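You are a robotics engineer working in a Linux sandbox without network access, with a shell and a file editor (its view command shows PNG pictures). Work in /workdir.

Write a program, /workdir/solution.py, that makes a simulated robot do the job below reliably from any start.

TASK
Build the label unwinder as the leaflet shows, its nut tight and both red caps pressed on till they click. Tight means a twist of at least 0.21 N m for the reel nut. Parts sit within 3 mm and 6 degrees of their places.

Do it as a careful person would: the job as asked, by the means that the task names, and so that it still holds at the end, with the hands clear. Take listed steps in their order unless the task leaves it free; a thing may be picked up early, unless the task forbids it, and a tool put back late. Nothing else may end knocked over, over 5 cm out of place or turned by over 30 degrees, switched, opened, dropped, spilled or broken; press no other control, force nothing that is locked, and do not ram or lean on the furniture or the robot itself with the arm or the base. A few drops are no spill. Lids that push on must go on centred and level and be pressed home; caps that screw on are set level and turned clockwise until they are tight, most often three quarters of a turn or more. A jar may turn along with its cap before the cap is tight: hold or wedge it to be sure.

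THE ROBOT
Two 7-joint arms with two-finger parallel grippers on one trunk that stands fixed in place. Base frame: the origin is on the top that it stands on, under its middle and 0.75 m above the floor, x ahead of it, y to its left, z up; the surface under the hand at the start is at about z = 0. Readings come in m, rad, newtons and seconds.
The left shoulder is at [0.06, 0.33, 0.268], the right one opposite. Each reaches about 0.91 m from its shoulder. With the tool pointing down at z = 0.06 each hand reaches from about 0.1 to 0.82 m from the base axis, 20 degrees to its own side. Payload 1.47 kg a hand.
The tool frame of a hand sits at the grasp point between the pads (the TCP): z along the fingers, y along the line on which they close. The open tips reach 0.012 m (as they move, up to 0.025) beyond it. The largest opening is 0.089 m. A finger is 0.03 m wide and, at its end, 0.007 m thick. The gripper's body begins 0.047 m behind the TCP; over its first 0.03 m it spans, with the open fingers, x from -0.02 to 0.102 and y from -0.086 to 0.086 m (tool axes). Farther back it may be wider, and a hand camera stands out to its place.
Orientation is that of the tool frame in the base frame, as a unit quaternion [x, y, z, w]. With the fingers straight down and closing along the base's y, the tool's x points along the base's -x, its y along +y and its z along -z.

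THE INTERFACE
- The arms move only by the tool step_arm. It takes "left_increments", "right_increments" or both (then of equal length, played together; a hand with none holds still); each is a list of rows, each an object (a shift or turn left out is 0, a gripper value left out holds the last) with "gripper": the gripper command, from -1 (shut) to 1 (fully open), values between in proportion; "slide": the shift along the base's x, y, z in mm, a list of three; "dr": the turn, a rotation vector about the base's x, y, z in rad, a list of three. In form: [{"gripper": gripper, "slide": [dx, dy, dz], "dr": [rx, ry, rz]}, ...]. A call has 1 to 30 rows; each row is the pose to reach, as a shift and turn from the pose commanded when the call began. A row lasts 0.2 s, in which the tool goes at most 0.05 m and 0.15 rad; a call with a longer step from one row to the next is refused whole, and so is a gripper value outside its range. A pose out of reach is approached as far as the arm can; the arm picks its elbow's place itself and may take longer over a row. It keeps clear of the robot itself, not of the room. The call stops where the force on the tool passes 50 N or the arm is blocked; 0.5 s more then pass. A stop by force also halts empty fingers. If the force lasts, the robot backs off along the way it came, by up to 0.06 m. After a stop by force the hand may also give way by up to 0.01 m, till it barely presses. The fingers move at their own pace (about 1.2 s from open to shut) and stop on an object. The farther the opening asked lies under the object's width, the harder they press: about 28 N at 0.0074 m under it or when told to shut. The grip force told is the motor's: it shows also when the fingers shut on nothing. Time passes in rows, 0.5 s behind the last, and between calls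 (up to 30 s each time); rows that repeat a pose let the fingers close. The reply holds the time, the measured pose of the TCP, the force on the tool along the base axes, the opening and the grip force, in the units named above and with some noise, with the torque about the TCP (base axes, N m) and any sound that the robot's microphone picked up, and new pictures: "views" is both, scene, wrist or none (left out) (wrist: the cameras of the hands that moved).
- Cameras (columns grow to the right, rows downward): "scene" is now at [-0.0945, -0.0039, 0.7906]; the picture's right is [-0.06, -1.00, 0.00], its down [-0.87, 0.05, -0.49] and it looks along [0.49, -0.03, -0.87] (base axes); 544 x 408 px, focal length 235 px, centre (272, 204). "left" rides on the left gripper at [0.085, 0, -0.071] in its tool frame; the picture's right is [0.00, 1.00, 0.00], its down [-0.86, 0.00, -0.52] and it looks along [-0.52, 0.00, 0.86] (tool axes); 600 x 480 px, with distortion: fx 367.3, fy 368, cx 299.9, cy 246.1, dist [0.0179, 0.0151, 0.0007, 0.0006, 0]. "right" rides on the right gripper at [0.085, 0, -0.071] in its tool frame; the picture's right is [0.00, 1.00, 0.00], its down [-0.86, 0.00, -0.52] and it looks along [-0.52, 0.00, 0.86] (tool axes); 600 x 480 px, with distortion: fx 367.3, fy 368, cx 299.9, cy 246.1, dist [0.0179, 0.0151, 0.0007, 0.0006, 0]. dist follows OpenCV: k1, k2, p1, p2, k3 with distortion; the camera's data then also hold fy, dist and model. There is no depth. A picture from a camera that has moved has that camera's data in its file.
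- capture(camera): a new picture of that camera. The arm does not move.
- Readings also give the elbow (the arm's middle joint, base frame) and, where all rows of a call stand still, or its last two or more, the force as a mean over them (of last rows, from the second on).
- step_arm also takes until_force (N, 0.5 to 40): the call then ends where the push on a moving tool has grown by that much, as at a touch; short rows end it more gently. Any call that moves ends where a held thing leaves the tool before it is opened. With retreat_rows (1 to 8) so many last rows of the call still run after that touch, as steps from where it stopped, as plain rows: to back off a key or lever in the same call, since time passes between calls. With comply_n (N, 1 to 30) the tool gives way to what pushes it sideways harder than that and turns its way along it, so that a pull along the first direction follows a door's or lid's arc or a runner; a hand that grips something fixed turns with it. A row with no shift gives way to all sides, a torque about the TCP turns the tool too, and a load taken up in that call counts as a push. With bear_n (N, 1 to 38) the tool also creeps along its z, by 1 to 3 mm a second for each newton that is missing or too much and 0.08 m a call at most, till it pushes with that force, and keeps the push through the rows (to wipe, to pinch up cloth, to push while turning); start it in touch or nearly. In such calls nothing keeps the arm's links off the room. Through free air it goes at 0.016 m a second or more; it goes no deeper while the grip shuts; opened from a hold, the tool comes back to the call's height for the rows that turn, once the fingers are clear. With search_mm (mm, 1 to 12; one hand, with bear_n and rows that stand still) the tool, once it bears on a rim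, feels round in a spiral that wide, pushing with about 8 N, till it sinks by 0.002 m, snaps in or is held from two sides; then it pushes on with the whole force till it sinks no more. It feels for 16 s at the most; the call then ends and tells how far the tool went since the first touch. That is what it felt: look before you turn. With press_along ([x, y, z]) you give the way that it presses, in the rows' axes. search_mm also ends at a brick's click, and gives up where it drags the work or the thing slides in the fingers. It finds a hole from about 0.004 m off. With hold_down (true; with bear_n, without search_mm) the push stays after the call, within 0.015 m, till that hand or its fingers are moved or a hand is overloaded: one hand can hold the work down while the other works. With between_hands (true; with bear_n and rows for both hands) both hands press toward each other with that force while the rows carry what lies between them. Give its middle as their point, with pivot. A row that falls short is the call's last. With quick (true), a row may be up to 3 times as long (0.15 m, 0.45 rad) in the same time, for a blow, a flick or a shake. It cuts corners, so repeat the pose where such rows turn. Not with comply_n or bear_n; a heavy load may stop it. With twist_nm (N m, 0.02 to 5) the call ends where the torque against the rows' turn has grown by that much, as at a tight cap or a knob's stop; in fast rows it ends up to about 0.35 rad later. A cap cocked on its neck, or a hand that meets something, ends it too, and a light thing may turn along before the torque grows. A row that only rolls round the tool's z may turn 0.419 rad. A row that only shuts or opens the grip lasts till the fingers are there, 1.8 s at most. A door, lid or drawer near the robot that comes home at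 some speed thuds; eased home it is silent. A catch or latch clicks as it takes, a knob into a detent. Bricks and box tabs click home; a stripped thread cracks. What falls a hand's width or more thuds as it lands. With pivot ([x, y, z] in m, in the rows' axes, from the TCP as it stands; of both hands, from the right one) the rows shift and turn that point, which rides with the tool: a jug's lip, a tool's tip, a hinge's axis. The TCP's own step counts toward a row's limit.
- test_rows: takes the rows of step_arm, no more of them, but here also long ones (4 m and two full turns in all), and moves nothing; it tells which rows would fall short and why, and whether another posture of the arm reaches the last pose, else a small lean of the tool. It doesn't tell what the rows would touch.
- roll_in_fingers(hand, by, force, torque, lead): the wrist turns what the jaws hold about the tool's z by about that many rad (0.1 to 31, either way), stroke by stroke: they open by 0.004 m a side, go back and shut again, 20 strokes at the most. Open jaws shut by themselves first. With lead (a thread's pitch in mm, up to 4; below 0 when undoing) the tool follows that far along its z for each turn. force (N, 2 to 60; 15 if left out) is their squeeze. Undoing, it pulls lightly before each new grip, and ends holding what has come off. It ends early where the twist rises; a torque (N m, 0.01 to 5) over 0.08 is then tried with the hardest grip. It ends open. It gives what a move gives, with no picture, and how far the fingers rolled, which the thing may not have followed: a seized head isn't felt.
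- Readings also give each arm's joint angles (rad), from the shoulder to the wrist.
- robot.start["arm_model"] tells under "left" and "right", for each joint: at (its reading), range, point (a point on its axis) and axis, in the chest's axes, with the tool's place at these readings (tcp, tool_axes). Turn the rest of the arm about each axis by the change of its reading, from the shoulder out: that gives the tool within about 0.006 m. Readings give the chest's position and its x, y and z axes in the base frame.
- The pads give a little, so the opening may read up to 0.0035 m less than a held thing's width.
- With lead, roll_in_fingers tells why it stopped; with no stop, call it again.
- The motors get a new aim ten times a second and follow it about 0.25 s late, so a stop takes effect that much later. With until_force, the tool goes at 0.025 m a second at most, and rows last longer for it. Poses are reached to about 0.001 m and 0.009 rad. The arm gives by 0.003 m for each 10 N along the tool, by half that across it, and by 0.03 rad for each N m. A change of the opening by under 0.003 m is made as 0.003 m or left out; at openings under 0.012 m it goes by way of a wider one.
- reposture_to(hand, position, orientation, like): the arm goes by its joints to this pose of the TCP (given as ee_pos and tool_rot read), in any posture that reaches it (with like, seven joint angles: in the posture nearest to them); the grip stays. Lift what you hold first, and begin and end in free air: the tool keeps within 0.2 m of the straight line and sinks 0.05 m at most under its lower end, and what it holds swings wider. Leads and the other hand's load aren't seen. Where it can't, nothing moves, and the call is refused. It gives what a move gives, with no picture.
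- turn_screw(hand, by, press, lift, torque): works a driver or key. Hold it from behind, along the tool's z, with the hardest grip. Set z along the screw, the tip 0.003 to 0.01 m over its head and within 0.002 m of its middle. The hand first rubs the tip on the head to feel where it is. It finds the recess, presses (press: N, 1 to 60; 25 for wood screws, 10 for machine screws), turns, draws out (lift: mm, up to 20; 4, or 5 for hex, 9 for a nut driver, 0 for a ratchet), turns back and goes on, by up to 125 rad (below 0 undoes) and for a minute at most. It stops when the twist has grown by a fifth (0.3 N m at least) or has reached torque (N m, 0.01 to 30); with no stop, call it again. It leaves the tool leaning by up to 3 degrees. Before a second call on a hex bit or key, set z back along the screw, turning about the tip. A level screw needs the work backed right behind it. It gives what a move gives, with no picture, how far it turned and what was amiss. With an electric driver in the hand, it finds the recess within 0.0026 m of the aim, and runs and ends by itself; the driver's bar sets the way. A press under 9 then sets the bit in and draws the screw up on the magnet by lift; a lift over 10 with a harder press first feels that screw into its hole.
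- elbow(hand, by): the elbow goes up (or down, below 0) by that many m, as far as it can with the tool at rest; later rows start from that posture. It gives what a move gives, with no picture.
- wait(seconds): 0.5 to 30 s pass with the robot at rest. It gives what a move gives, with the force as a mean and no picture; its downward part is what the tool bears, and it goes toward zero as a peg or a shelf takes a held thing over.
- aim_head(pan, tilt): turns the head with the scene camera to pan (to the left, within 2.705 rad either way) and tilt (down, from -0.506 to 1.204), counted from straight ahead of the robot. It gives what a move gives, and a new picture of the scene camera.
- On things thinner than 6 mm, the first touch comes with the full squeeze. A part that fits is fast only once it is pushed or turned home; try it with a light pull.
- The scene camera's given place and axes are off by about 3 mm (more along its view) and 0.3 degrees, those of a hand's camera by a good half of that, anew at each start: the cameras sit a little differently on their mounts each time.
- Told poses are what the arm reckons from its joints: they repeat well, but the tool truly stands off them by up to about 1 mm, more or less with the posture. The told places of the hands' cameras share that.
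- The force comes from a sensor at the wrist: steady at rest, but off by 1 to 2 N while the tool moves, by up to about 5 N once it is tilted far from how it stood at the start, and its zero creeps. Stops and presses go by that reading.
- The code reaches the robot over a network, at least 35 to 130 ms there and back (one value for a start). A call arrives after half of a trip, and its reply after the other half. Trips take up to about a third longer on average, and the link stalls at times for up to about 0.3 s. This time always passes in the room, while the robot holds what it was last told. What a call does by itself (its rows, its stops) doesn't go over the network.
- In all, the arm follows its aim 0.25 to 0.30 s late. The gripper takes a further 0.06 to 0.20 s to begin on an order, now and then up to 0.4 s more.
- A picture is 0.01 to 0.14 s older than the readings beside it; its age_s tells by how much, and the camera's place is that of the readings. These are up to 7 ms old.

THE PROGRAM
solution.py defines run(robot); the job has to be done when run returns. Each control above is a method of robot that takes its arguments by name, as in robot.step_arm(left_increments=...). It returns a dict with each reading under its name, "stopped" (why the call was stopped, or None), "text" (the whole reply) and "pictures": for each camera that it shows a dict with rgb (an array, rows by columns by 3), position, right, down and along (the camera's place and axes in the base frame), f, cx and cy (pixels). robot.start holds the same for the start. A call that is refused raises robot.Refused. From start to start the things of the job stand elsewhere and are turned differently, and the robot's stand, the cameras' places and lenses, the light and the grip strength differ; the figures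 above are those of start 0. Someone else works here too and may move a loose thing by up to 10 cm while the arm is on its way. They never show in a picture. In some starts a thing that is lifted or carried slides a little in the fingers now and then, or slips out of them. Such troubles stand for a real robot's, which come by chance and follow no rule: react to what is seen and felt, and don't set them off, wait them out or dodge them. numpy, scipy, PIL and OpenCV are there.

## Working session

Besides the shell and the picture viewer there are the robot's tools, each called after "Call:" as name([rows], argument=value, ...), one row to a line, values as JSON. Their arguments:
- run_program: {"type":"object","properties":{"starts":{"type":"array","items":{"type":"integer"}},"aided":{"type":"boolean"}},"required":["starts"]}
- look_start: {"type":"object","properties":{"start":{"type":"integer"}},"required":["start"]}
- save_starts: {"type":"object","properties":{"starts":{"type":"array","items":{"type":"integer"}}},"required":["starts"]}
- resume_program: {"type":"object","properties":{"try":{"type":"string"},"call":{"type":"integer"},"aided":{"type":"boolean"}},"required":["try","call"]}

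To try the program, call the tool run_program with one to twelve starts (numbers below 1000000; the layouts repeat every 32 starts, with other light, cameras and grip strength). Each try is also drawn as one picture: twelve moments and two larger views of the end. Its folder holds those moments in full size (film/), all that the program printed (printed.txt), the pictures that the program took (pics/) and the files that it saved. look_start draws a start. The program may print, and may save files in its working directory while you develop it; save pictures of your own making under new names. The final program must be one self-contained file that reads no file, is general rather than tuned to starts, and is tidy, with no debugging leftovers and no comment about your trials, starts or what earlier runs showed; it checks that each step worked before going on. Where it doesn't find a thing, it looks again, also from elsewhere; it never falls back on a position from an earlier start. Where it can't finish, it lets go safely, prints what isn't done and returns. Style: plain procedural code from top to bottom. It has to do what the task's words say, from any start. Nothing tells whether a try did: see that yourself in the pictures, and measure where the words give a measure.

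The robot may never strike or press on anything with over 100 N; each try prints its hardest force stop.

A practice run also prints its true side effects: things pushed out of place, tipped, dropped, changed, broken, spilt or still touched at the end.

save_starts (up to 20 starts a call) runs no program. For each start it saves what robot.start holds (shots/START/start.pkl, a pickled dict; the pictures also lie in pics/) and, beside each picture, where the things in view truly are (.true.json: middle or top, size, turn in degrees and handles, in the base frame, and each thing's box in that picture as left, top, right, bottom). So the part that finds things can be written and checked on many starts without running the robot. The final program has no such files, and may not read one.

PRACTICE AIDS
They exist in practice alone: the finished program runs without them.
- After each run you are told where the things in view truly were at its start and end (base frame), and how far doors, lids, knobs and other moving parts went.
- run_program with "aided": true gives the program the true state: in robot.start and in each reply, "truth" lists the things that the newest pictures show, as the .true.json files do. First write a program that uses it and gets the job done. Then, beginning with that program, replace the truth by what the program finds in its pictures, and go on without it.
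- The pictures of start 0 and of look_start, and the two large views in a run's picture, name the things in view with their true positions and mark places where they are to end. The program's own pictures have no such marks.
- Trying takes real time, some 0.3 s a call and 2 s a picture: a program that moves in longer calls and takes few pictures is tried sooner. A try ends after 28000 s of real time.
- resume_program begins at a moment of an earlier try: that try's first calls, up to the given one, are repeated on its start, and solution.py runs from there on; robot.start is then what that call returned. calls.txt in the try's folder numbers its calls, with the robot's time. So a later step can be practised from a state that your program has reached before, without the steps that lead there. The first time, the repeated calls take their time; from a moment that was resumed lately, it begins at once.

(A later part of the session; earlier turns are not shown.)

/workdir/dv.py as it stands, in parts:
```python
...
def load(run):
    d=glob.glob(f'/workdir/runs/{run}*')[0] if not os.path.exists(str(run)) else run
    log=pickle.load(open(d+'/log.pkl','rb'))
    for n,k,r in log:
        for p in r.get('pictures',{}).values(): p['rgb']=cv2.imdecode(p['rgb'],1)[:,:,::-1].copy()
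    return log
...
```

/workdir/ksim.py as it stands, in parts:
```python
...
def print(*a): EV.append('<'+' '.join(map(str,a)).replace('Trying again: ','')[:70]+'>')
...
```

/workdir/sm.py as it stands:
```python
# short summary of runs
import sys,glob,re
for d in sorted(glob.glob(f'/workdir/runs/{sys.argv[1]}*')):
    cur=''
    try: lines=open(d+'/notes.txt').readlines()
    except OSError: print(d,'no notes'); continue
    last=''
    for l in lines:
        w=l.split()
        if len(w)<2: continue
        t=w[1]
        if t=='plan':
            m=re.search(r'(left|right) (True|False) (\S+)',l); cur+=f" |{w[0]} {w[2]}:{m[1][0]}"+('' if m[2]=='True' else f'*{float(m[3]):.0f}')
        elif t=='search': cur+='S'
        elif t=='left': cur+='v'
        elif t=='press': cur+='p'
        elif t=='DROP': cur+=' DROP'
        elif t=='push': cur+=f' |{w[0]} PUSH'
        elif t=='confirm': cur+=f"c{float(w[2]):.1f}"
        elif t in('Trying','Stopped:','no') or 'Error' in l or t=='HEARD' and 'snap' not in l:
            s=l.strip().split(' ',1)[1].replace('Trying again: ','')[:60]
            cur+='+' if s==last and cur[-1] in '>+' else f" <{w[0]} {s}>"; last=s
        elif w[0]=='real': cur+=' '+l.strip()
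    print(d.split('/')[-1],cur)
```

```bash
cd /workdir; python3 sm.py 030 2>&1 | cut -c1-400 | head -60; cat runs/030_start311/printed.txt; grep -c . ks_a.txt ks_b.txt; grep -v 'regrasps [0-9]* $' ks_a.txt ks_b.txt | cut -c1-330
```

```text
030_start295  |17 bush:rvvSvc0.9 |37 disc:rvc0.8 |61 roll:r <68 the roll has left the fingers.> |73 roll:r <81 the fingers did not get round the roll.> |87 roll:rvc0.8 |108 disc:rvc0.7 |126 nut:rvc0.8 |160 roller:r*-110 |185 roller:rvc0.9 |204 roller:r*-110 |228 roller:rvc0.9 |247 cap:rvvppc0.9 |273 cap:rvvppc0.9 |299 plate:rvvSvc0.9 real 1655s cpu 77s
030_start297  |17 bush:rvvSvc0.9 |37 disc:rvvc0.8 |58 roll:rvvSvc0.9 |81 disc:r <91 HEARD thud> <91 the right arm did not get through: stopped (right hand): the> |95 disc:rvc0.8 |114 nut:rvc0.8 |137 roller:rvc0.9 |156 roller:rvc1.0 |181 cap:rvvppc0.9 |207 cap:rvvpc0.9 |232 plate:rvc0.7 real 1419s cpu 51s
030_start300  |18 bush:rvvvSvc0.9 |40 disc:rvvc0.8 |60 roll:rvvc0.9 |81 disc:rvc0.8 |99 nut:lvc0.8 |143 roller:l*65 |166 roller:lvvvc0.9 |188 roller:l*-45 |207 roller:lvvvvc0.9 |236 cap:lvvpc0.9 |262 cap:l*-110 |282 cap:l*-45 |303 cap:lvpc0.9 |326 plate:lvc0.7c0.8 real 1662s cpu 94s
030_start303  |22 bush:rvvvc0.9 |44 disc:rvc0.8 |68 roll:r <75 the roll has left the fingers.> |84 roll:r*-20 |103 roll:rvc0.9 |122 disc:rvc0.7 |146 nut:rvvSvc0.9 |177 roller:r*135 |197 roller:rvc0.9 |217 roller:r*-110 |243 roller:rvc0.7 |262 cap:rvvppc0.9 |288 cap:rvvppc0.9 |315 plate:rvc0.8 real 1683s cpu 87s
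030_start304  |26 bush:rvvc0.9 |47 disc:rvc0.8 |67 roll:rvc0.8 |86 disc:rvc0.7 |104 nut:rvc0.8 |127 roller:rvc0.9 |146 roller:rvc0.8 |165 cap:rvvppc0.9 |191 cap:r*-45 |211 cap:rvppc0.9 |236 plate:rvc0.9 real 1417s cpu 57s
030_start306  |17 bush:rvvc0.9 |37 disc:rvc0.8 |56 roll:rvc0.8 |76 disc:rvc0.7 |98 nut:r*90 |117 nut:r*-35 |139 nut:rvc0.8 |162 roller:lvvvc0.9 |196 roller:l*-160 |215 roller:lvvc0.9c0.9 |241 cap:l*-20 |260 cap:lvvSvppc0.9 |287 cap:r*0 |310 cap:lvvpc0.9 |338 plate:rvc0.6 real 1862s cpu 152s
030_start309  |25 bush:l*-20 |59 bush:lvvc0.9 |80 disc:lvc0.8 |103 roll:lvc0.8 |122 disc:l*-35 |142 disc:lvvc0.7 |165 nut:lvvSvc0.8 |191 roller:lvvvc0.9c0.8 |218 roller:rvc0.9 |238 cap:rvvppc0.9 |264 cap:rvvpc1.0 |290 plate:rvc0.7 real 1572s cpu 79s
030_start311  |17 bush:rvvvvc0.9 |41 disc:r <55 the disc has left the fingers.> |59 disc:rvvSvSvvSv <86 the disc did not go on.>vvSvSvSv <102 the disc did not go on.> |112 disc:rvvSvSvSv <137 the disc did not go on.>vvSvSvSv <153 the disc did not go on.> <157 the disc has left the fingers.> |162 disc:rvvSvvSvSv <187 the disc did not go on.>vvSvvSvSv <205 the disc did not go on.> |215 disc:rvvSvvSv
030_start313  |38 bush:r*-150 |57 bush:rvvvSvc0.9 |79 disc:rvvvSvc0.8 |101 roll:rvc0.8 |120 disc:rvc0.7 |138 nut:rvvc0.7 |163 roller:rvvvc0.9 |185 roller:r*-110 |212 roller:rvc0.9c0.8 |236 cap:rvvSvppc0.9 |264 cap:r*-90 |284 cap:r*45 |303 cap:rvvppc0.9 |329 plate:rvc0.7 real 1732s cpu 84s
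030_start314  |17 bush:r*150 |36 bush:lvc0.9 |63 disc:lvc0.8 |82 roll:rvc0.9 |104 disc:rvvvSvc0.7 |131 nut:r*-45 |152 nut:rvvc0.8 |182 roller:rvc0.9 |202 roller:r*-110 |229 roller:rvvc0.9 |255 cap:rvpc0.9 |280 cap:r*75 <288 the fingers did not get round the cap.> |302 cap:r*-90 |323 cap:r*75 |343 cap:rvvpc0.9 |368 plate:rvvSvc0.7c0.7 real 1845s cpu 92s
030_start316  |17 bush:lvc0.9 |43 disc:lvc0.8 |62 roll:rvc0.9 |83 disc:rvvc0.7 |102 nut:rvc0.8 |130 roller:rvc0.9 |149 roller:r*55 |170 roller:rvvc0.9c0.8 |200 cap:r*20 |220 cap:rvvpc0.9 |244 cap:r*-35 |265 cap:rvvppc0.9 |291 plate:rvvSvc0.7 real 1634s cpu 79s
030_start319  |21 bush:rvvc0.8 |47 disc:rvc0.8 |66 roll:rvc0.8 |85 disc:r*-20 |104 disc:rvc0.7 |127 nut:r*45 |149 nut:rvvSvc0.8 |177 roller:rvc0.9 |196 roller:r*65 |218 roller:rvc0.9c0.9 |242 cap:rvvppc0.9 |268 cap:rvvppc0.9 |294 plate:rvvSvc0.8 real 1712s cpu 81s
the right arm did not get through: stopped (right hand): the held thing left the tool; the commanded pose is now the measured one
Stopped: the disc could not be fitted. Not fitted: disc, roll, disc, nut, roller, roller, cap, cap, plate.
ks_a.txt:31
ks_b.txt:62
ks_a.txt:12 ok 26s 234 regrasps 2 |bush:l |disc:l |roll:r |disc:r |nut:r*55 !wall-0.022 !wall-0.025 !wall-0.026 |nut:r |roller:r |roller:r*65 |roller:r |cap:r |plate:r <The unwinder is built.>
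ks_a.txt:21 ok 11s 197 regrasps 1 |bush:r |disc:r |roll:r |disc:r |nut:r*65 |nut:r |roller:r |cap:r !wall-0.025 |plate:r <The unwinder is built.>
ks_a.txt:22 FAIL 1229s 29 regrasps 1 |bush:l*-160 <there is no place to set the bush down.> <Stopped: the bush could not be fitted. Not fitted: bush, disc, roll, d> <The hands stay where they are: there is no place to set the bush down.>
ks_a.txt:32 ok 36s 235 regrasps 3 |bush:r*55 |bush:r |disc:r |roll:r*20 |roll:r |disc:l |nut:l*-55 |nut:r |roller:r |roller:l |cap:l |plate:l !trunk-0.014 !trunk-0.012 <The unwinder is built.>
ks_a.txt:38 ok 22s 204 regrasps 1 |bush:r |disc:r |roll:r*35 |roll:r |disc:r |nut:r |roller:r |cap:r !wall-0.007 !wall-0.011 !wall-0.013 |plate:r <The unwinder is built.>
ks_a.txt:39 FAIL 27s 172 regrasps 0 |bush:r |disc:r |roll:r |disc:r |nut:l |roller:l |cap:r <there is no way to take the cap.> <Stopped: the cap could not be fitted. Not fitted: cap, plate.>
ks_a.txt:42 ok 22s 201 regrasps 1 |bush:r |disc:r |roll:r |disc:r |nut:r |roller:r |roller:l*65 |roller:l |cap:r !wall-0.022 |plate:r <The unwinder is built.>
ks_b.txt:90 ok 12s 199 regrasps 1 |bush:r |disc:r |roll:r |disc:r |nut:r*-55 |nut:r |roller:r |cap:r !wall-0.005 |plate:r <The unwinder is built.>
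ks_b.txt:91 ok 20s 202 regrasps 1 |bush:r |disc:r |roll:r |disc:r |nut:r |roller:r |cap:r !wall-0.008 |cap:r*75 |cap:r |plate:r <The unwinder is built.>
ks_b.txt:95 ok 21s 210 regrasps 2 |bush:r |disc:r |roll:r |disc:r |nut:r |roller:r |roller:r*65 |roller:r |cap:r !wall-0.025 |cap:r*-45 |cap:r |plate:r <The unwinder is built.>
ks_b.txt:102 ok 50s 226 regrasps 2 |bush:r*-35 !trunk-0.009 |bush:r |disc:r |roll:r |disc:r |nut:r*-55 |nut:r |roller:l |roller:r |cap:l |cap:r |plate:r <The unwinder is built.>
ks_b.txt:111 ok 37s 229 regrasps 2 |bush:r*150 |bush:r |disc:r |roll:r |disc:r |nut:r*-35 |nut:r |roller:r |cap:r !wall-0.000 |plate:r <The unwinder is built.>
ks_b.txt:119 ok 39s 251 regrasps 3 |bush:r*-20 !trunk-0.003 |bush:l |disc:l |roll:l*-20 |roll:l |disc:r |nut:r |roller:r |roller:r*135 |roller:r |cap:r !wall-0.037 |plate:r <The unwinder is built.>
ks_b.txt:124 FAIL 22s 22 regrasps 0 <there is no way to take the bush.> <Stopped: the bush could not be fitted. Not fitted: bush, disc, roll, d>
ks_b.txt:126 ok 28s 225 regrasps 2 |bush:r |disc:r |roll:r |disc:r |nut:r*55 !wall-0.003 !wall-0.006 !wall-0.007 |nut:r |roller:r |roller:r*65 |roller:r |cap:r |plate:r <The unwinder is built.>
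ks_b.txt:132 ok 52s 234 regrasps 2 |bush:r*135 |bush:l |disc:l |roll:l |disc:l*-35 |disc:l |nut:r |roller:l |roller:r !wall-0.022 |cap:l |cap:r |plate:r <The unwinder is built.>
ks_b.txt:137 ok 51s 238 regrasps 3 |bush:r*-35 !trunk-0.009 |bush:l |disc:l |roll:r |disc:r |nut:r*-20 |nut:r |roller:r |roller:r*55 |roller:r |cap:r |plate:r <The unwinder is built.>
ks_b.txt:138 FAIL 40s 79 regrasps 0 |bush:r |disc:r |roll:r |disc:r <there is no way to take the nut.> <Stopped: the nut could not be fitted. Not fitted: nut, roller, roller,>
ks_b.txt:140 FAIL 45s 25 regrasps 0 <there is no way to take the bush.> <Stopped: the bush could not be fitted. Not fitted: bush, disc, roll, d>
ks_b.txt:144 ok 64s 255 regrasps 3 |bush:r*-20 |bush:l |disc:l |roll:l*-35 |roll:l |disc:r |nut:r !wall-0.016 |roller:r |roller:r*65 |roller:r |cap:r |plate:r <The unwinder is built.>
```

View /workdir/runs/030_start311/film.png

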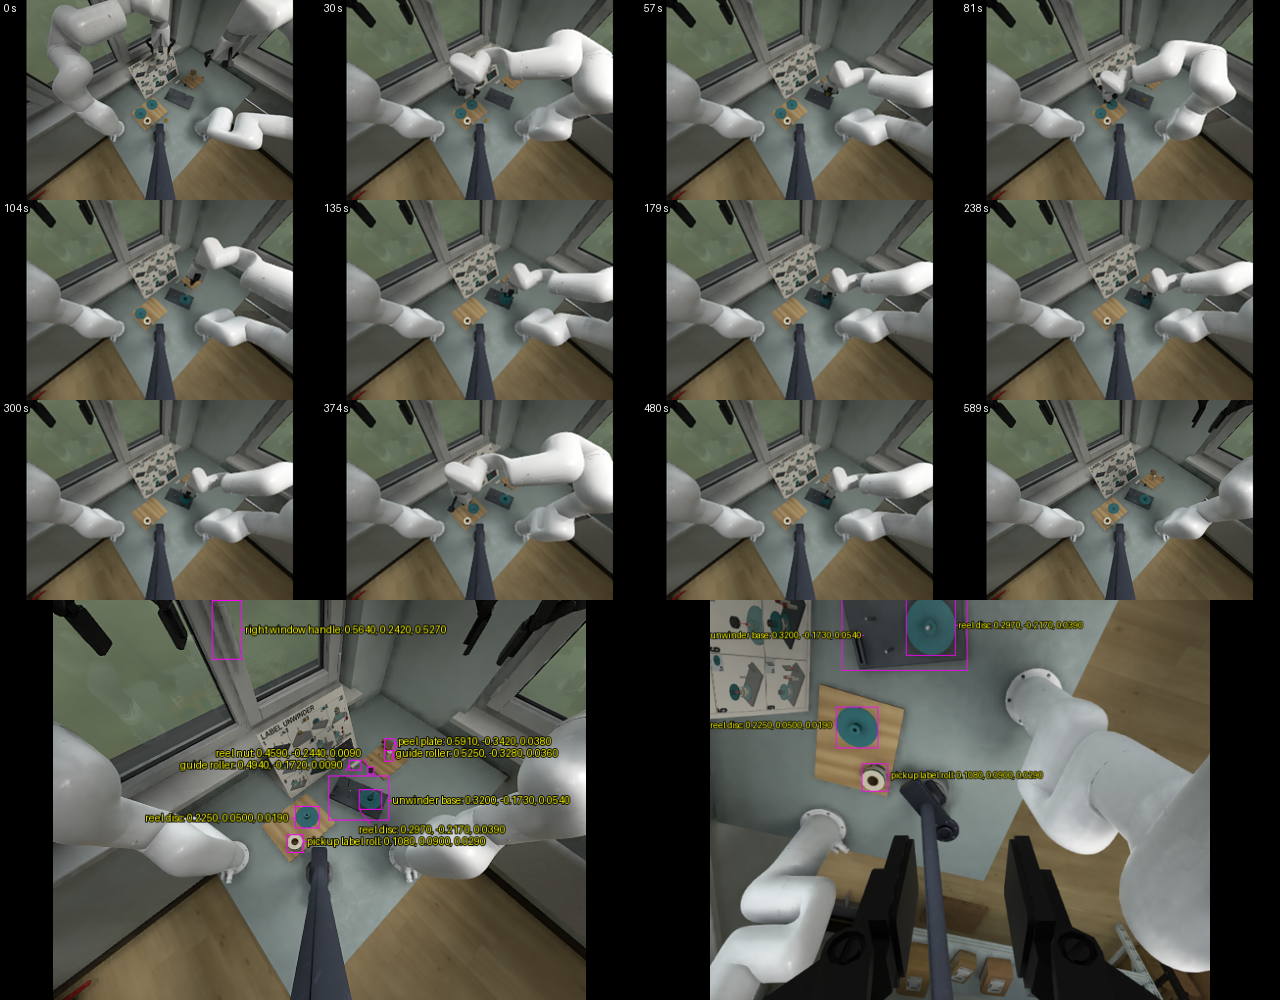

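```bash
cd /workdir && grep -n '' runs/030_start311/notes.txt | sed -n 28,75p | cut -c1-260; sed -n 50,60p runs/030_start311/calls.txt | cut -c1-260; grep -n -i 'force' runs/030_start311/calls.txt | grep -v until_force | head; cat dev.py
```

```text
28:36 left 0.01615 [-0.6  0.3 55.7] [0.1, -0.5, -0.3]
29:38 left 0.002553 [-0.4 -0.  69.3] [0.2, 0.6, -1.1]
30:41 confirm 0.9077 0.8237 [0.  0.2 0.7] 62.08
31:41 plan disc [260.7  63.4  18.5] ax[-0.0, 0.0, 1.0] s=0.81 right True 0 [ 0.  0. 24.] 0.04 0.1436
32:44 hover disc s=0.78 d=[0.  0.1 0.5] rot=[ 0. -0. -0.]
33:47 grip right [ 0.   0.1 -0.5] 0.0235 None
34:50 load disc s=0.71 d=[-0.6  0.  -0.8] rot=[-0.  0.  0.]
35:52 slid disc s=0.72 d=[ 0.9 -0.1 10.4] rot=[-0. -0. -0.]
36:52 load disc s=0.72 d=[ 0.9 -0.1 10.4] rot=[-0. -0. -0.]
37:52 base base s=0.81 d=[-0.2 -0.2 -0.3] rot=[0.  0.1 0. ]
38:55 Trying again: the disc has left the fingers.
39:59 spot disc [ 296.7 -218.    38.7] ax[0.0, 0.0, 1.0] s=0.71
40:59 plan disc [182.6 154.5  18.5] ax[0.0, -0.0, 1.0] s=0.82 right True 0 [ 0.  0. 24.] 0.04 0.155
41:62 hover disc s=0.72 d=[-0.2 -0.6  0.6] rot=[0. 0. 0.]
42:65 grip right [ 0.3 -0.3  0. ] 0.0231 None
43:68 load disc s=0.77 d=[ 0.2 -0.4 -1. ] rot=[ 0.   0.1 -0. ]
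44:70 load disc s=0.71 d=[ 0.5  0.2 -0.6] rot=[-0.  0.  0.]
45:70 base base s=0.79 d=[ 0.5 -0.  -0. ] rot=[-0.  -0.   0.1]
46:75 left 0.01994 [ 0.4 -0.1 58. ] [-0.5, -0.2, 0.8]
47:77 left 0.01994 [ 0.6 -0.2 58. ] [-0.2, 0.1, 0.7]
48:78 search [-0.3  0.2 58.2] ): it sank and bears again, or is held from two sides; the commanded p
49:79 left 0.01974 [-0.3  0.2 58.2] [-0.5, -0.1, 0.7]
50:80 search [ 1.6  0.4 59.7] ): it sank and bears again, or is held from two sides; the commanded p
51:81 left 0.01824 [ 2.   0.1 59.7] [-0.4, 0.1, 1.0]
52:83 left 0.01824 [ 1.4  0.4 59.7] [-0.6, -0.1, 1.2]
53:84 search [ 0.9 -0.4 59.8] 
54:85 left 0.01844 [ 0.7 -0.2 59.5] [2.7, -1.4, -0.4]
55:86 Trying again: the disc did not go on.
56:88 load disc s=0.67 d=[-1.5 -0.  -2.1] rot=[-0.1 -0.3 -0. ]
57:88 base base s=0.78 d=[-0.2  0.1 -0.2] rot=[-0.  -0.1 -0. ]
58:93 left 0.0177 [ 0.2 -0.3 58.2] [-0.2, -0.1, 0.7]
59:95 left 0.0178 [-0.1  0.5 58.1] [0.1, 0.8, 1.1]
60:96 search [-0.1  0.2 58.2] 
61:97 left 0.0178 [-0.7  0.1 58.1] [0.4, -0.3, 1.2]
62:98 search [ 0.4  0.4 58.4] ): it sank and bears again, or is held from two sides; the commanded p
63:99 left 0.0175 [ 0.6  0.3 58.4] [-0.3, -0.1, 0.9]
64:100 search [-0.7 -0.3 58.4] ): it sank and bears again, or is held from two sides; the commanded p
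65:101 left 0.0175 [-0.3 -0.6 58.4] [-0.4, -0.4, 0.8]
66:102 Trying again: the disc did not go on.
67:102 set down [225.4  50.   38.9] 0.1864 0 0.1777
68:112 inspect disc [224.6  49.8  18.5] ax[-0.0, 0.0, 1.0] s=0.77
69:112 plan disc [224.6  49.8  18.5] ax[-0.0, 0.0, 1.0] s=0.77 right True 0 [ 0.  0. 24.] 0.04 0.1027
70:115 hover disc s=0.78 d=[ 0.3 -0.   0.6] rot=[-0.  0.  0.]
71:118 grip right [ 0.  -0.1 -0.1] 0.0239 None
72:121 load disc s=0.75 d=[ 0.  -0.1 -0.7] rot=[-0.   0.2  0. ]
73:123 load disc s=0.75 d=[ 0.4  0.  -0.4] rot=[-0.1  0.1  0. ]
74:123 base base s=0.85 d=[ 0.  -0.2 -0.1] rot=[-0.1 -0.1 -0. ]
75:128 left 0.02018 [ 0.9 -0.3 58.2] [-0.4, -0.2, 0.5]
50 91.0 s capture
51 93.0 s reposture_to
52 93.0 s capture
53 96.8 s step_arm
54 98.2 s step_arm
55 103.0 s step_arm
56 104.4 s reposture_to
57 104.4 s capture
58 107.3 s reposture_to
59 107.3 s capture
60 111.1 s reposture_to


# ================= DEV
import pickle, time, traceback
np.set_printoptions(precision=1, suppress=True, linewidth=200)
LOG = []; NOTES = []; T0 = time.time(); _print = print
def print(*a):
    NOTES.append(f"{len(LOG)-1} " + ' '.join(map(str, a)))
    if not str(a[0]).startswith("Trying"): _print(*a)
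def _fmt(x, ref=None):
    if isinstance(x, dict):
        s = f"{x['kind']} {x['place']*1000} ax{x['frame'][:,2].round(2).tolist()} s={x.get('support',0):.2f}"
        return s
    if isinstance(x, (np.ndarray,)): return str(x*1000)
    if isinstance(x, (float, np.floating)): return f"{x:.4g}"
    if isinstance(x, str): return x[:70]
    return str(x)
def note(*a):
    if len(a) == 3 and isinstance(a[1], dict) and isinstance(a[2], dict):
        s = f"{a[0]} {a[1]['kind']} s={a[1].get('support',0):.2f} d={(a[1]['place']-a[2]['place'])*1000} rot={np.degrees(turn_between(a[2]['frame'],a[1]['frame']))}"
    else: s = ' '.join(_fmt(x) for x in a)
    NOTES.append(f"{len(LOG)-1} {s}")
    STATES.append((len(LOG)-1, a[0], pickle.dumps({k: v for k, v in state.items() if k not in ('robot', 'pictures', 'reading')})))
STATES = []
class Spy:
    def __init__(s, robot):
        s._r = robot; s.start = robot.start; s.Refused = robot.Refused; LOG.append(('start', {}, s._slim(robot.start)))
    def _slim(s, r):
        r = dict(r); r['pictures'] = {k: {**v, 'rgb': cv2.imencode('.jpg', v['rgb'][:, :, ::-1], [cv2.IMWRITE_JPEG_QUALITY, 97, cv2.IMWRITE_JPEG_SAMPLING_FACTOR, cv2.IMWRITE_JPEG_SAMPLING_FACTOR_444])[1]} for k, v in r.get('pictures', {}).items()}
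        return r
    def __getattr__(s, n):
        def f(**k):
            r = getattr(s._r, n)(**k); LOG.append((n, k, s._slim(r)))
            if r.get('heard'): NOTES.append(f"{len(LOG)-1} HEARD {r['heard']}")
            return r
        return f
_run = run
def run(robot):
    try: _run(Spy(robot))
    except Exception: NOTES.append(traceback.format_exc()); raise
    finally:
        NOTES.append(f"real {time.time()-T0:.0f}s cpu {time.process_time():.0f}s")
        pickle.dump(LOG, open('log.pkl', 'wb')); pickle.dump(STATES, open('states.pkl', 'wb')); open('notes.txt', 'w').write('\n'.join(NOTES) + '\n')
```

```bash
cd /workdir && cat src/f_find.py
```

```text
# ---------------------------------------------------------------- finding the fixtures

def outline(half_x, half_y, height):
    """Points along a level rectangle."""
    share = np.linspace(-1, 1, 9)[:-1]
    corners = np.concatenate([np.column_stack([share, -np.ones(8)]), np.column_stack([np.ones(8), share])])
    return np.column_stack([np.vstack([corners, -corners]) * [half_x, half_y], np.full(32, height)])


def fixture_marks(kind):
    """What colours to expect in and round the leaflet, a board or the base."""
    if kind == "leaflet":
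        def sheet(across, up):
            return np.array([[a, u, 0] for a in across for u in up]) @ SHAPES[kind][0]["frame"].T + 0.0055 * UP
        along = np.linspace(-0.2, 0.2, 15)
        border = np.vstack([sheet(along, [0.007]), sheet([-0.203, 0.203], np.linspace(0.02, 0.3, 10))])
        beside = np.vstack([sheet(along, [0]) - [0, 0.009, 0], sheet([-0.218, 0.218], [0.005, 0.02, 0.035, 0.05])])
        return [("white", border, 1), ("white", sheet(along, [0.08, 0.16, 0.24]), 0.5), ("table", beside, 1)]
    half_x, half_y, half_z = SHAPES[kind][0]["half"]
    top = SHAPES[kind][0]["centre"][2] + half_z
    inside = np.vstack([outline(half_x - 0.007, half_y - 0.007, top), outline(half_x / 2, half_y / 2, top)])
    around = outline(half_x + 0.010, half_y + 0.010, 0.0)
    if kind == "base":
        carries_disc = any("seat" in disc for disc in known("disc"))
        return [("grey", inside, 1), ("teal", inside, carries_disc), ("table", around, 0.5)]
    return [("wood", inside, 1), ("teal", inside, 1.2 if kind == "reel board" else -1),
            ("table", inside, -1), ("table", around, 0.6)]


def rough_fixture(kind, pictures, middle, radius, solids):
    """The best place and turn for the leaflet, a board or the base, by colour alone."""
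    masks = [open_view(picture, solids) for picture in pictures]
    poses = [(0.0, turn(yaw * UP)) for yaw in np.radians(np.arange(-180 if kind == "leaflet" else 0, 180, 3))]
    places, scores = sweep(pictures, masks, fixture_marks(kind), poses, middle, radius, 0.004)
    best = np.unravel_index(scores.argmax(), scores.shape)
    return thing(kind, places[best[1:]], poses[best[0]][1], support=float(scores[best]))


def exact_fixture(item, pictures, solids):
    """Refines a roughly known fixture, whichever way round it lies."""
    turns = np.pi * np.array({"leaflet": [0], "guide board": [0, 0.5, 1, 1.5]}.get(item["kind"], [0, 1]))
    return settle(item, pictures, [0.02, 0.02, 0.004, 0.004, 0.004, 0.1], [0.005, 0.005, 0.003, 0, 0, 0.02],
                  solids, turns)


def calibrate(hand, pictures, sightings):
    """Finds how far the hand's camera sits off its told place, from where the base shows from several sides."""
    rows = [np.hstack([np.eye(3)[:, :2], -picture["axes"]]) for picture in pictures] + [0.1 * np.eye(5)[2:]]
    seen = [item["place"] - picture["position"] + picture["told"] for item, picture in zip(sightings, pictures)]
    solution = np.linalg.lstsq(np.vstack(rows), np.concatenate(seen + [np.zeros(3)]), rcond=None)[0]
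    state["mount"][hand] = solution[2:]
    for picture in pictures:
        mount(picture)
    return np.append(solution[:2], 0)


# ---------------------------------------------------------------- finding the parts

# The plate is a mirror without a colour of its own, and is known by its edges.
MATERIALS = dict(bush="brass", disc="teal", roll="white", nut="black", roller="white", cap="red", plate="edge",
                 base="black")
LIKE_ENDS = ("bush", "roller", "plate")
RING = heading(np.arange(24) * np.pi / 12)
# What tells a part's ends apart, the cap's bore and the roll's stripe: a material, points that show it,
# points beside them that don't, the way that they face, and the least difference between the two.
END_MARKS = dict(cap=("shade", 0.001 * RING - 0.008 * UP, 0.005 * RING - 0.008 * UP, -UP, 0.17),
                 roll=("teal", 0.028 * RING + 0.0145 * UP, 0.028 * RING, RING, 0.0))


def depth_below(kind, frames):
    """How far a part reaches below its middle when it is turned so."""
    return -(frames[..., 2, :] @ skin(kind).T).min(-1)


def rest_frames(kind):
    """Ways in which a part may stand, lean or lie; the first is upright."""
    if kind == "plate":
        return np.array([turn(yaw * UP) @ turn([0, np.radians(tilt), 0]) @ turn([edgewise, 0, 0])
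                         for edgewise in (0, np.pi / 2) for tilt in (0, 40, 65, 90)[:3 if edgewise else 4]
                         for yaw in np.radians(np.arange(0, 360 if tilt % 90 else 180, 10))])
    rings = [(0, 1), (22, 8), (46, 10), (70, 14), (90, 16)]
    rings += dict(nut=[(120, 10), (150, 6), (180, 1)], disc=[(153, 10), (180, 1)]).get(kind, [])
    return frame_along([np.sin(tilt) * heading(yaw) + np.cos(tilt) * UP for degrees, count in rings
                        for tilt in [np.radians(degrees)] for yaw in np.arange(count) * 2 * np.pi / count])


def widest(kind):
    return max(SHAPES[kind], key=lambda solid: solid["half"][0])


def part_marks(kind):
    """Points within the part, which show its colour, and points round it, which don't."""
    solid = widest(kind)
    _, radius, half = solid["half"]
    if kind == "plate":
        rim = np.roll(outline(radius, half, 0), 1, 1)
        return [("edge", rim, 1), ("edge", np.vstack([0.65 * rim[::2], 1.35 * rim[::2]]), -0.7)]
    ring = heading(np.arange(10) * np.pi / 5)
    levels = np.linspace(-1, 1, 2 + int(half / 0.008)) * max(half - 0.002, 0)
    inside = np.vstack([solid["centre"] + (radius - 0.002) * ring + level * UP for level in levels])
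    around = np.vstack([solid["centre"] + (radius + 0.008) * ring + level * UP for level in levels[[0, -1]]])
    return [(MATERIALS[kind], inside, 1), (MATERIALS[kind], around, -0.7)]


def colour_match(kind, places, frames, pictures, masks):
    """How well the part's colour fills each pose in the pictures, from 0 to 1."""
    material, inside, _ = part_marks(kind)[0]
    total = weight = 0
    for picture, mask in zip(pictures, masks):
        pixels = project(picture, places[:, None] + inside @ np.swapaxes(frames, 1, 2))[0]
        total = total + sample(likeness(picture, material) * mask, pixels).sum(1)
        weight = weight + sample(mask, pixels).sum(1)
    return total / np.maximum(weight, 0.8 * len(inside))


def best_pose(kind, places, frames, pictures, masks, solids, beds):
    """Fits a part from all these starts, then again from round the best of them."""
    nudges = 0.0
    for spread, reaches in ((0, (12, 9, 7, 5, 3, 2)), (1, (9, 7, 5, 4, 3, 2, 1.5)), (0.5, (6, 4, 3, 2, 1.5, 1.5))):
        if spread:
            places, frames = np.tile(places[:4], (12, 1)), np.tile(frames[:4], (12, 1, 1))
            nudges = scatter(spread * np.repeat([0.004, 0.3], 3), len(places))
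        places, frames, support = fit(kind, places, frames, pictures, [0.01, 0.01, 0.004, 0.5, 0.5, 0.5],
                                      solids, reaches, nudges, 0.6)
        support *= 0.4 + 0.6 * ramp(colour_match(kind, places, frames, pictures, masks), 0.1, 0.7)
        room = distance_to(places[:, None] + skin(kind) @ np.swapaxes(frames, 1, 2), beds + solids).min(1)
        support *= ramp(room, -0.007, -0.002) * (1 - 0.25 * ramp(room, 0.002, 0.005)) * (0.97 + 0.03 * frames[:, 2, 2])
        order = np.argsort(-support)
        places, frames = places[order], frames[order]
        if support.max() > 0.8:
            break
    return thing(kind, places[0], frames[0], support=float(support.max()))


def find_part(kind, pictures, middle, radius, skip=()):
    """The likeliest pose of a further such part within `radius` of the middle, with its support from 0 to 1."""
    alike = [solid for item in others(skip) for solid in body(item)[item["kind"] == "base":]
             if item["kind"] == "leaflet" or MATERIALS.get(item["kind"]) == MATERIALS[kind]]
    solids, beds = covers(skip, middle, radius + 0.15), within(floors(skip), middle, 1.5 * radius + 0.1)
    masks = [open_view(picture, solids if kind == "plate" else TRUNK + alike) for picture in pictures]
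    frames = rest_frames(kind)
    depths, scores = depth_below(kind, frames), 0.0
    for level in BOARD_TOP * np.unique(np.round([top_of(solid) / BOARD_TOP for solid in beds])):
        poses = list(zip(level + depths, frames))
        places, layer = sweep(pictures, masks, part_marks(kind), poses, middle, radius, 0.003)
        heights = ground(places, skip)
        scores = np.where(np.abs(heights - level) <= BOARD_TOP / 2, layer, scores)
    places, scores = (places + heights[..., None] * UP).reshape(-1, 3), scores.reshape(len(frames), -1)
    promise, best = scores.max(0), thing(kind, middle, np.eye(3), support=0.0)
    for _ in range(6):
        if best["support"] > 0.68 or promise.max() < max(0.12, 0.4 * scores.max()):
            break
        apart = length((places - places[promise.argmax()])[:, :2])
        near = np.flatnonzero(apart < 0.012)
        marks = scores[:, near].max(1)
        chosen = np.union1d(np.argsort(-marks)[:min(60, np.sum(marks > marks.max() - 0.3))], [0])
        starts = places[near[scores[chosen][:, near].argmax(1)]] + depths[chosen, None] * UP
        best = max(best, best_pose(kind, starts, frames[chosen], pictures, masks, solids, beds),
                   key=lambda item: item["support"])
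        promise[apart < 0.02] = 0
    return at_rest(right_way_round(best, pictures, solids), skip)


def right_way_round(item, pictures, solids, doubt=0.7):
    """Turns a part end for end if the pictures show its mark at the other end."""
    if item["kind"] not in END_MARKS:
        return item
    material, marked, plain, normals, least = END_MARKS[item["kind"]]
    flipped = dict(item, place=point_of(item, 2 * widest(item["kind"])["centre"]),
                   frame=item["frame"] @ turn([np.pi, 0, 0]))

    def evidence(pose):
        spots, total = pose["place"] + np.array([marked, plain]) @ pose["frame"].T, 0.0
        for picture in pictures:
            pixels, eye = project(picture, spots)[0], picture["position"]
            facing = np.sum(unit(eye - spots[0]) * (normals @ pose["frame"].T), 1)
            weights = ramp(facing, 0.15, 0.5) * sample(picture["clear"], pixels)[0] * ~hidden(eye, spots[0], solids)
            shown = sample(likeness(picture, material), pixels)
            total += weights @ (shown[0] - shown[1] - least)
        return total

    note("ends", item["kind"], evidence(item), evidence(flipped))
    return flipped if evidence(flipped) > evidence(item) + doubt else item


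def at_rest(item, skip):
    """Tidies a part's pose: a part with like ends has its axis upward, and one that is all but level rests so."""
    kind, place, frame = item["kind"], item["place"], item["frame"]
    if kind in LIKE_ENDS and frame[2, 2] < 0:
        frame = frame @ turn([np.pi, 0, 0])
    for axis in frame.T[0 if kind == "plate" else 2:]:
        if abs(axis[2]) > np.cos(0.04):
            frame = turn(np.cross(axis, UP) * np.sign(axis[2])) @ frame
            height = ground(place, skip) + depth_below(kind, frame)
            place = np.append(place[:2], height if abs(height - place[2]) < 0.0035 else place[2])
    return dict(item, place=place, frame=frame if kind == "plate" else frame_along(frame[:, 2]))
```

```bash
cd /workdir && export OMP_NUM_THREADS=1 && python3 - <<'E'
import pickle,numpy as np
np.set_printoptions(precision=4,suppress=True,linewidth=200)
L=pickle.load(open('runs/030_start311/log.pkl','rb'))
for i,(n,k,r) in enumerate(L):
    s=str(r.get('stopped'))
    if ('force' in s and 'push' not in s) or 'left the tool' in s or '50' in s or r.get('heard') or i in (53,54,55,153,154,155,156,157):
        print(i,n,{a:b for a,b in k.items() if 'incre' not in a and a not in('like','orientation','position')},r.get('right_ee_pos'),r.get('right_force'),r.get('right_opening'),s[:150],r.get('heard'))
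E
grep -n '' runs/030_start311/notes.txt | tail -32 | cut -c1-200; grep -B8 -A6 'did not get round' runs/030_start295/notes.txt runs/030_start314/notes.txt -h | cut -c1-200
```

```text
31 step_arm {'until_force': 3.5} [0.2977, -0.2174, 0.1342] [-0.6, -0.6, -0.1] 0.0309 stopped in row 7 (right hand): the force on the tool changed by as much as was asked; the commanded pose now lies on the row's line, as far along as t None
34 step_arm {'until_force': 3.5} [0.2973, -0.2179, 0.1008] [-0.1, -0.1, -0.8] 0.0296 stopped in row 5 (right hand): the force on the tool changed by as much as was asked; the commanded pose now lies on the row's line, as far along as t None
36 step_arm {'until_force': 3.5} [0.2971, -0.218, 0.0792] [0.1, -0.5, -0.3] 0.0296 stopped in row 16 (right hand): the force on the tool changed by as much as was asked; the commanded pose now lies on the row's line, as far along as  None
38 step_arm {'until_force': 3.5} [0.2975, -0.2178, 0.0656] [0.2, 0.6, -1.1] 0.0296 stopped in row 10 (right hand): the force on the tool changed by as much as was asked; the commanded pose now lies on the row's line, as far along as  None
53 step_arm {'until_force': 6} [0.2974, -0.2174, 0.1663] [-0.2, -0.4, -0.2] 0.0235 None None
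54 step_arm {'until_force': 6} [0.2974, -0.2181, 0.154] [-0.3, -0.3, 0.3] 0.0235 None None
55 step_arm {'until_force': 3.5} [0.2968, -0.2181, 0.1334] [-0.1, -0.4, 0.6] 0.0 stopped in row 23 (right hand): the held thing left the tool; the commanded pose is now the measured one None
75 step_arm {'until_force': 3.5} [0.2968, -0.218, 0.0829] [-0.5, -0.2, 0.8] 0.0231 stopped in row 10 (right hand): the force on the tool changed by as much as was asked; the commanded pose now lies on the row's line, as far along as  None
77 step_arm {'until_force': 3.5} [0.297, -0.218, 0.0829] [-0.2, 0.1, 0.7] 0.0231 stopped in row 2 (right hand): the force on the tool changed by as much as was asked; the commanded pose now lies on the row's line, as far along as t None
79 step_arm {'until_force': 3.5} [0.2961, -0.2182, 0.0827] [-0.5, -0.1, 0.7] 0.0229 stopped in row 3 (right hand): the force on the tool changed by as much as was asked; the commanded pose now lies on the row's line, as far along as t None
81 step_arm {'until_force': 3.5} [0.2983, -0.2186, 0.0812] [-0.4, 0.1, 1.0] 0.0225 stopped in row 3 (right hand): the force on the tool changed by as much as was asked; the commanded pose now lies on the row's line, as far along as t None
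83 step_arm {'until_force': 3.5} [0.2977, -0.2187, 0.0812] [-0.6, -0.1, 1.2] 0.0225 stopped in row 3 (right hand): the force on the tool changed by as much as was asked; the commanded pose now lies on the row's line, as far along as t None
85 step_arm {'until_force': 3.5} [0.2971, -0.218, 0.0814] [2.7, -1.4, -0.4] 0.0225 stopped in row 2 (right hand): the force on the tool changed by as much as was asked; the commanded pose now lies on the row's line, as far along as t None
93 step_arm {'until_force': 3.5} [0.298, -0.218, 0.0805] [-0.2, -0.1, 0.7] 0.0225 stopped in row 11 (right hand): the force on the tool changed by as much as was asked; the commanded pose now lies on the row's line, as far along as  None
95 step_arm {'until_force': 3.5} [0.2976, -0.2187, 0.0806] [0.1, 0.8, 1.1] 0.0225 stopped in row 2 (right hand): the force on the tool changed by as much as was asked; the commanded pose now lies on the row's line, as far along as t None
97 step_arm {'until_force': 3.5} [0.2971, -0.2182, 0.0806] [0.4, -0.3, 1.2] 0.0225 stopped in row 3 (right hand): the force on the tool changed by as much as was asked; the commanded pose now lies on the row's line, as far along as t None
99 step_arm {'until_force': 3.5} [0.2983, -0.2186, 0.0803] [-0.3, -0.1, 0.9] 0.0225 stopped in row 4 (right hand): the force on the tool changed by as much as was asked; the commanded pose now lies on the row's line, as far along as t None
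101 step_arm {'until_force': 3.5} [0.2976, -0.2176, 0.0803] [-0.4, -0.4, 0.8] 0.0225 stopped in row 4 (right hand): the force on the tool changed by as much as was asked; the commanded pose now lies on the row's line, as far along as t None
106 step_arm {'until_force': 2} [0.2252, 0.0498, 0.0399] [-0.4, -0.2, 0.3] 0.0225 stopped in row 7 (right hand): the force on the tool changed by as much as was asked; the commanded pose now lies on the row's line, as far along as t None
128 step_arm {'until_force': 3.5} [0.2977, -0.218, 0.0831] [-0.4, -0.2, 0.5] 0.0239 stopped in row 10 (right hand): the force on the tool changed by as much as was asked; the commanded pose now lies on the row's line, as far along as  None
130 step_arm {'until_force': 3.5} [0.2972, -0.2177, 0.0833] [-0.5, 0.1, 0.6] 0.0239 stopped in row 3 (right hand): the force on the tool changed by as much as was asked; the commanded pose now lies on the row's line, as far along as t None
132 step_arm {'until_force': 3.5} [0.2978, -0.2184, 0.0831] [-0.6, -0.3, 0.4] 0.0239 stopped in row 2 (right hand): the force on the tool changed by as much as was asked; the commanded pose now lies on the row's line, as far along as t None
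134 step_arm {'until_force': 3.5} [0.297, -0.2173, 0.083] [-0.7, -0.2, 0.6] 0.0239 stopped in row 2 (right hand): the force on the tool changed by as much as was asked; the commanded pose now lies on the row's line, as far along as t None
135 step_arm {'bear_n': 6, 'search_mm': 2, 'press_along': [0, 0, -1]} [0.2971, -0.218, 0.0806] [-0.2, 0.1, -0.1] 0.0239 stopped in row 3 (right hand): the force on the tool passed its limit at 50 N (the readings are from after the stop); the commanded pose is now the me None
136 step_arm {'until_force': 3.5} [0.2979, -0.2179, 0.0796] [-0.6, -0.2, 0.0] 0.0239 stopped in row 4 (right hand): the force on the tool changed by as much as was asked; the commanded pose now lies on the row's line, as far along as t None
144 step_arm {'until_force': 3.5} [0.2991, -0.2184, 0.0786] [-0.7, -0.2, 0.6] 0.0239 stopped in row 9 (right hand): the force on the tool changed by as much as was asked; the commanded pose now lies on the row's line, as far along as t None
146 step_arm {'until_force': 3.5} [0.2984, -0.2187, 0.0786] [-0.6, 0.5, 1.1] 0.0239 stopped in row 2 (right hand): the force on the tool changed by as much as was asked; the commanded pose now lies on the row's line, as far along as t None
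148 step_arm {'until_force': 3.5} [0.2983, -0.2186, 0.0784] [-0.8, -0.3, 0.8] 0.0239 stopped in row 3 (right hand): the force on the tool changed by as much as was asked; the commanded pose now lies on the row's line, as far along as t None
150 step_arm {'until_force': 3.5} [0.2982, -0.2172, 0.0783] [-0.9, -0.4, 0.7] 0.0239 stopped in row 4 (right hand): the force on the tool changed by as much as was asked; the commanded pose now lies on the row's line, as far along as t None
152 step_arm {'until_force': 3.5} [0.2985, -0.2185, 0.0781] [-0.8, -0.1, 0.8] 0.0239 stopped in row 3 (right hand): the force on the tool changed by as much as was asked; the commanded pose now lies on the row's line, as far along as t None
153 step_arm {} [0.2983, -0.2184, 0.1524] [-0.7, -0.2, -0.1] 0.0239 None None
154 reposture_to {'hand': 'right'} [0.2269, 0.0491, 0.1531] [-0.7, -0.2, 0.0] 0.0239 None None
155 reposture_to {'hand': 'right'} [0.2265, 0.0492, 0.0869] [-0.6, -0.3, 0.0] 0.0239 None None
156 step_arm {'until_force': 3} [0.2271, 0.0502, 0.0541] [-0.8, -0.4, 1.4] 0.0 stopped in row 2 (right hand): the held thing left the tool; the commanded pose is now the measured one None
157 step_arm {'until_force': 2} [0.2273, 0.0507, 0.0541] [-0.8, -0.1, 0.9] 0.0 stopped in row 3 (right hand): the force on the tool changed by as much as was asked; the commanded pose now lies on the row's line, as far along as t None
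158 reposture_to {'hand': 'right'} [0.2315, 0.0558, 0.0677] [-0.2, 2.5, 3.7] 0.0 stopped (right hand): the held thing left the tool; the commanded pose is now the measured one None
176 step_arm {'until_force': 3.5} [0.2974, -0.2174, 0.1284] [-0.9, -0.3, 0.6] 0.0221 stopped in row 20 (right hand): the force on the tool changed by as much as was asked; the commanded pose now lies on the row's line, as far along as  None
178 step_arm {'until_force': 3.5} [0.2974, -0.2176, 0.1281] [-0.8, -0.5, 0.2] 0.0221 stopped in row 3 (right hand): the force on the tool changed by as much as was asked; the commanded pose now lies on the row's line, as far along as t None
180 step_arm {'until_force': 3.5} [0.2978, -0.2183, 0.0834] [-1.0, -0.4, 0.8] 0.0221 stopped in row 3 (right hand): the force on the tool changed by as much as was asked; the commanded pose now lies on the row's line, as far along as t None
182 step_arm {'until_force': 3.5} [0.2972, -0.2184, 0.0834] [-0.8, 0.1, 0.9] 0.0221 stopped in row 3 (right hand): the force on the tool changed by as much as was asked; the commanded pose now lies on the row's line, as far along as t None
184 step_arm {'until_force': 3.5} [0.2966, -0.2186, 0.0833] [-0.5, -0.2, 0.4] 0.0221 stopped in row 3 (right hand): the force on the tool changed by as much as was asked; the commanded pose now lies on the row's line, as far along as t None
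186 step_arm {'until_force': 3.5} [0.2971, -0.2187, 0.0833] [-0.6, 0.0, 0.6] 0.0221 stopped in row 3 (right hand): the force on the tool changed by as much as was asked; the commanded pose now lies on the row's line, as far along as t None
194 step_arm {'until_force': 3.5} [0.2978, -0.2181, 0.0891] [-1.2, -0.3, 0.8] 0.0221 stopped in row 5 (right hand): the force on the tool changed by as much as was asked; the commanded pose now lies on the row's line, as far along as t None
196 step_arm {'until_force': 3.5} [0.2978, -0.218, 0.089] [-1.2, 0.0, 0.6] 0.0221 stopped in row 3 (right hand): the force on the tool changed by as much as was asked; the commanded pose now lies on the row's line, as far along as t None
198 step_arm {'until_force': 3.5} [0.2981, -0.219, 0.0865] [-1.2, 0.0, 0.8] 0.0225 stopped in row 3 (right hand): the force on the tool changed by as much as was asked; the commanded pose now lies on the row's line, as far along as t None
200 step_arm {'until_force': 3.5} [0.2977, -0.2189, 0.0865] [-1.1, -0.4, 0.8] 0.0225 stopped in row 3 (right hand): the force on the tool changed by as much as was asked; the commanded pose now lies on the row's line, as far along as t None
202 step_arm {'until_force': 3.5} [0.2976, -0.2181, 0.0864] [-1.3, -0.2, 0.8] 0.0225 stopped in row 3 (right hand): the force on the tool changed by as much as was asked; the commanded pose now lies on the row's line, as far along as t None
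204 step_arm {'until_force': 3.5} [0.2981, -0.219, 0.0858] [-1.2, -0.1, 0.8] 0.0225 stopped in row 3 (right hand): the force on the tool changed by as much as was asked; the commanded pose now lies on the row's line, as far along as t None
209 step_arm {'until_force': 2} [0.2255, 0.0504, 0.0452] [-1.1, 0.1, 0.4] 0.0225 stopped in row 6 (right hand): the force on the tool changed by as much as was asked; the commanded pose now lies on the row's line, as far along as t None
231 step_arm {'until_force': 3.5} [0.2969, -0.2179, 0.083] [-1.4, -0.2, 0.4] 0.0239 stopped in row 9 (right hand): the force on the tool changed by as much as was asked; the commanded pose now lies on the row's line, as far along as t None
233 step_arm {'until_force': 3.5} [0.2976, -0.218, 0.0831] [-1.3, 0.0, 0.5] 0.0239 stopped in row 3 (right hand): the force on the tool changed by as much as was asked; the commanded pose now lies on the row's line, as far along as t None
235 step_arm {'until_force': 3.5} [0.2972, -0.217, 0.0815] [-1.5, -0.4, 0.7] 0.0239 stopped in row 3 (right hand): the force on the tool changed by as much as was asked; the commanded pose now lies on the row's line, as far along as t None
237 step_arm {'until_force': 3.5} [0.2968, -0.2173, 0.0812] [-0.9, -0.6, 1.2] 0.0239 stopped in row 2 (right hand): the force on the tool changed by as much as was asked; the commanded pose now lies on the row's line, as far along as t None
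239 step_arm {'until_force': 3.5} [0.2974, -0.2182, 0.0815] [-1.6, -0.3, 0.5] 0.0239 stopped in row 2 (right hand): the force on the tool changed by as much as was asked; the commanded pose now lies on the row's line, as far along as t None
241 step_arm {'until_force': 3.5} [0.297, -0.2174, 0.081] [-1.4, -0.3, 0.5] 0.0239 stopped in row 3 (right hand): the force on the tool changed by as much as was asked; the commanded pose now lies on the row's line, as far along as t None
116:189 base base s=0.78 d=[ 0.4 -0.4  0. ] rot=[0.1 0.  0. ]
117:194 left 0.02612 [-0.7  0.2 52.8] [-1.2, -0.3, 0.8]
118:196 left 0.02602 [-0.6  0.3 52.9] [-1.2, 0.0, 0.6]
119:197 search [-1.5 -0.3 55.4] ): it sank and bears again, or is held from two sides; the commanded p
120:198 left 0.02352 [-1.6 -0.3 55.4] [-1.2, 0.0, 0.8]
121:200 left 0.02352 [-1.2 -0.5 55.4] [-1.1, -0.4, 0.8]
122:201 search [-0.5 -0.3 55.5] ): it sank and bears again, or is held from two sides; the commanded p
123:202 left 0.02342 [-0.6  0.  55.5] [-1.3, -0.2, 0.8]
124:203 search [-1.6 -0.4 56.1] ): it sank and bears again, or is held from two sides; the commanded p
125:204 left 0.02282 [-1.6 -0.3 56.1] [-1.2, -0.1, 0.8]
126:205 Trying again: the disc did not go on.
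127:205 set down [224.9  50.   42. ] 0.5083 0 0.1818
128:215 inspect disc [224.5  50.   18.5] ax[0.0, -0.0, 1.0] s=0.79
129:215 plan disc [224.5  50.   18.5] ax[0.0, -0.0, 1.0] s=0.79 right True 0 [ 0.  0. 24.] 0.04 0.1022
130:218 hover disc s=0.76 d=[-0.2  0.1  0.4] rot=[ 0. -0. -0.]
131:221 grip right [-0.4  0.5  0. ] 0.0239 None
132:224 load disc s=0.73 d=[ 0.2 -0.  -0.8] rot=[-0.1  0.2  0. ]
133:226 load disc s=0.73 d=[-0.2 -0.5 -0.3] rot=[-0.1 -0.1  0. ]
134:226 base base s=0.81 d=[-0.3  0.3 -0.1] rot=[-0.  -0.  -0.1]
135:231 left 0.0201 [-0.1 -0.2 58.3] [-1.4, -0.2, 0.4]
136:233 left 0.0202 [ 0.6 -0.2 58.2] [-1.3, 0.0, 0.5]
137:234 search [-0.1 -1.  59.8] ): it sank and bears again, or is held from two sides; the commanded p
138:235 left 0.0186 [-0.  -1.1 59.8] [-1.5, -0.4, 0.7]
139:237 left 0.0183 [-0.3 -0.7 60.1] [-0.9, -0.6, 1.2]
140:238 search [ 0.4  0.1 59.8] ): it sank and bears again, or is held from two sides; the commanded p
141:239 left 0.0186 [ 0.4  0.  59.8] [-1.6, -0.3, 0.5]
142:240 search [-0.3 -0.5 60.3] ): it sank and bears again, or is held from two sides; the commanded p
143:241 left 0.0181 [-0.1 -0.7 60.3] [-1.4, -0.3, 0.5]
144:242 Trying again: the disc did not go on.
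145:242 Stopped: the disc could not be fitted. Not fitted: disc, roll, disc, nut, roller, roller, cap, cap, plate.
146:242 set down [225.1  49.4  41.6] -0.1138 0 0.178
147:real 1436s cpu 31s
67 grip right [-0.2  0.  -0.1] 0.0559 None
68 Trying again: the roll has left the fingers.
73 ends roll 0 0
73 spot roll [86.3 70.8 29. ] ax[-0.0, 0.0, 1.0] s=0.80
73 plan roll [86.3 70.8 29. ] ax[-0.0, 0.0, 1.0] s=0.80 right True 0 [ 0.  0. 24.] 0.072 0.412
77 hover roll s=0.85 d=[-0.4  0.5  0.3] rot=[-0.2  0.  -0. ]
77 ends roll 2.956 0
79 grip right [-0.3 -0.4 14.3] 0.0723 stopped in row 1 (right hand): the force on the tool changed by as muc
81 Trying again: the fingers did not get round the roll.
87 ends roll 5.382 0
87 inspect roll [116.4  67.8  29. ] ax[-0.0, -0.0, 1.0] s=0.81
87 plan roll [116.4  67.8  29. ] ax[-0.0, -0.0, 1.0] s=0.81 right True 0 [ 0.  0. 22.] 0.072 0.08365
92 hover roll s=0.79 d=[0.1 0.1 0.2] rot=[-0.   0.2 -0. ]
92 ends roll 2.972 0
95 grip right [ 0.2 -0.5  0.2] 0.0543 None
--
271 left 0.0008929 [ 0.1 -0.3  8.1] [0.4, -0.4, 0.5]
277 HEARD snap
277 press 15 [ 395.8 -112.8  111.9] [-4.42, -2.78, 13.59]
280 confirm 0.9166 0.691 [0.1 0.2 0.3] 42.5
280 plan cap [ 598.6 -284.1    7.9] ax[0.8, 0.59, 0.06] s=0.88 right False 75 [-3.   0.  21.7] 0.032 6.902
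283 hover cap s=0.94 d=[-0.2 -0.6  0. ] rot=[-0.   0.  -0.1]
283 ends cap 0 -3.614
286 grip right [ 0.6 -0.1  0.4] 0 None
288 Trying again: the fingers did not get round the cap.
293 ends cap 0 -8.347
293 inspect cap [ 598.6 -284.1    8. ] ax[0.0, 0.0, 1.0] s=0.00
297 ends cap 0 0.7322
297 spot cap [ 665.3 -308.2    7.2] ax[0.96, -0.28, 0.05] s=0.81
302 ends cap 12.91 -3.042
302 inspect cap [ 665.  -307.7    8.3] ax[0.96, -0.27, -0.0] s=0.88
```

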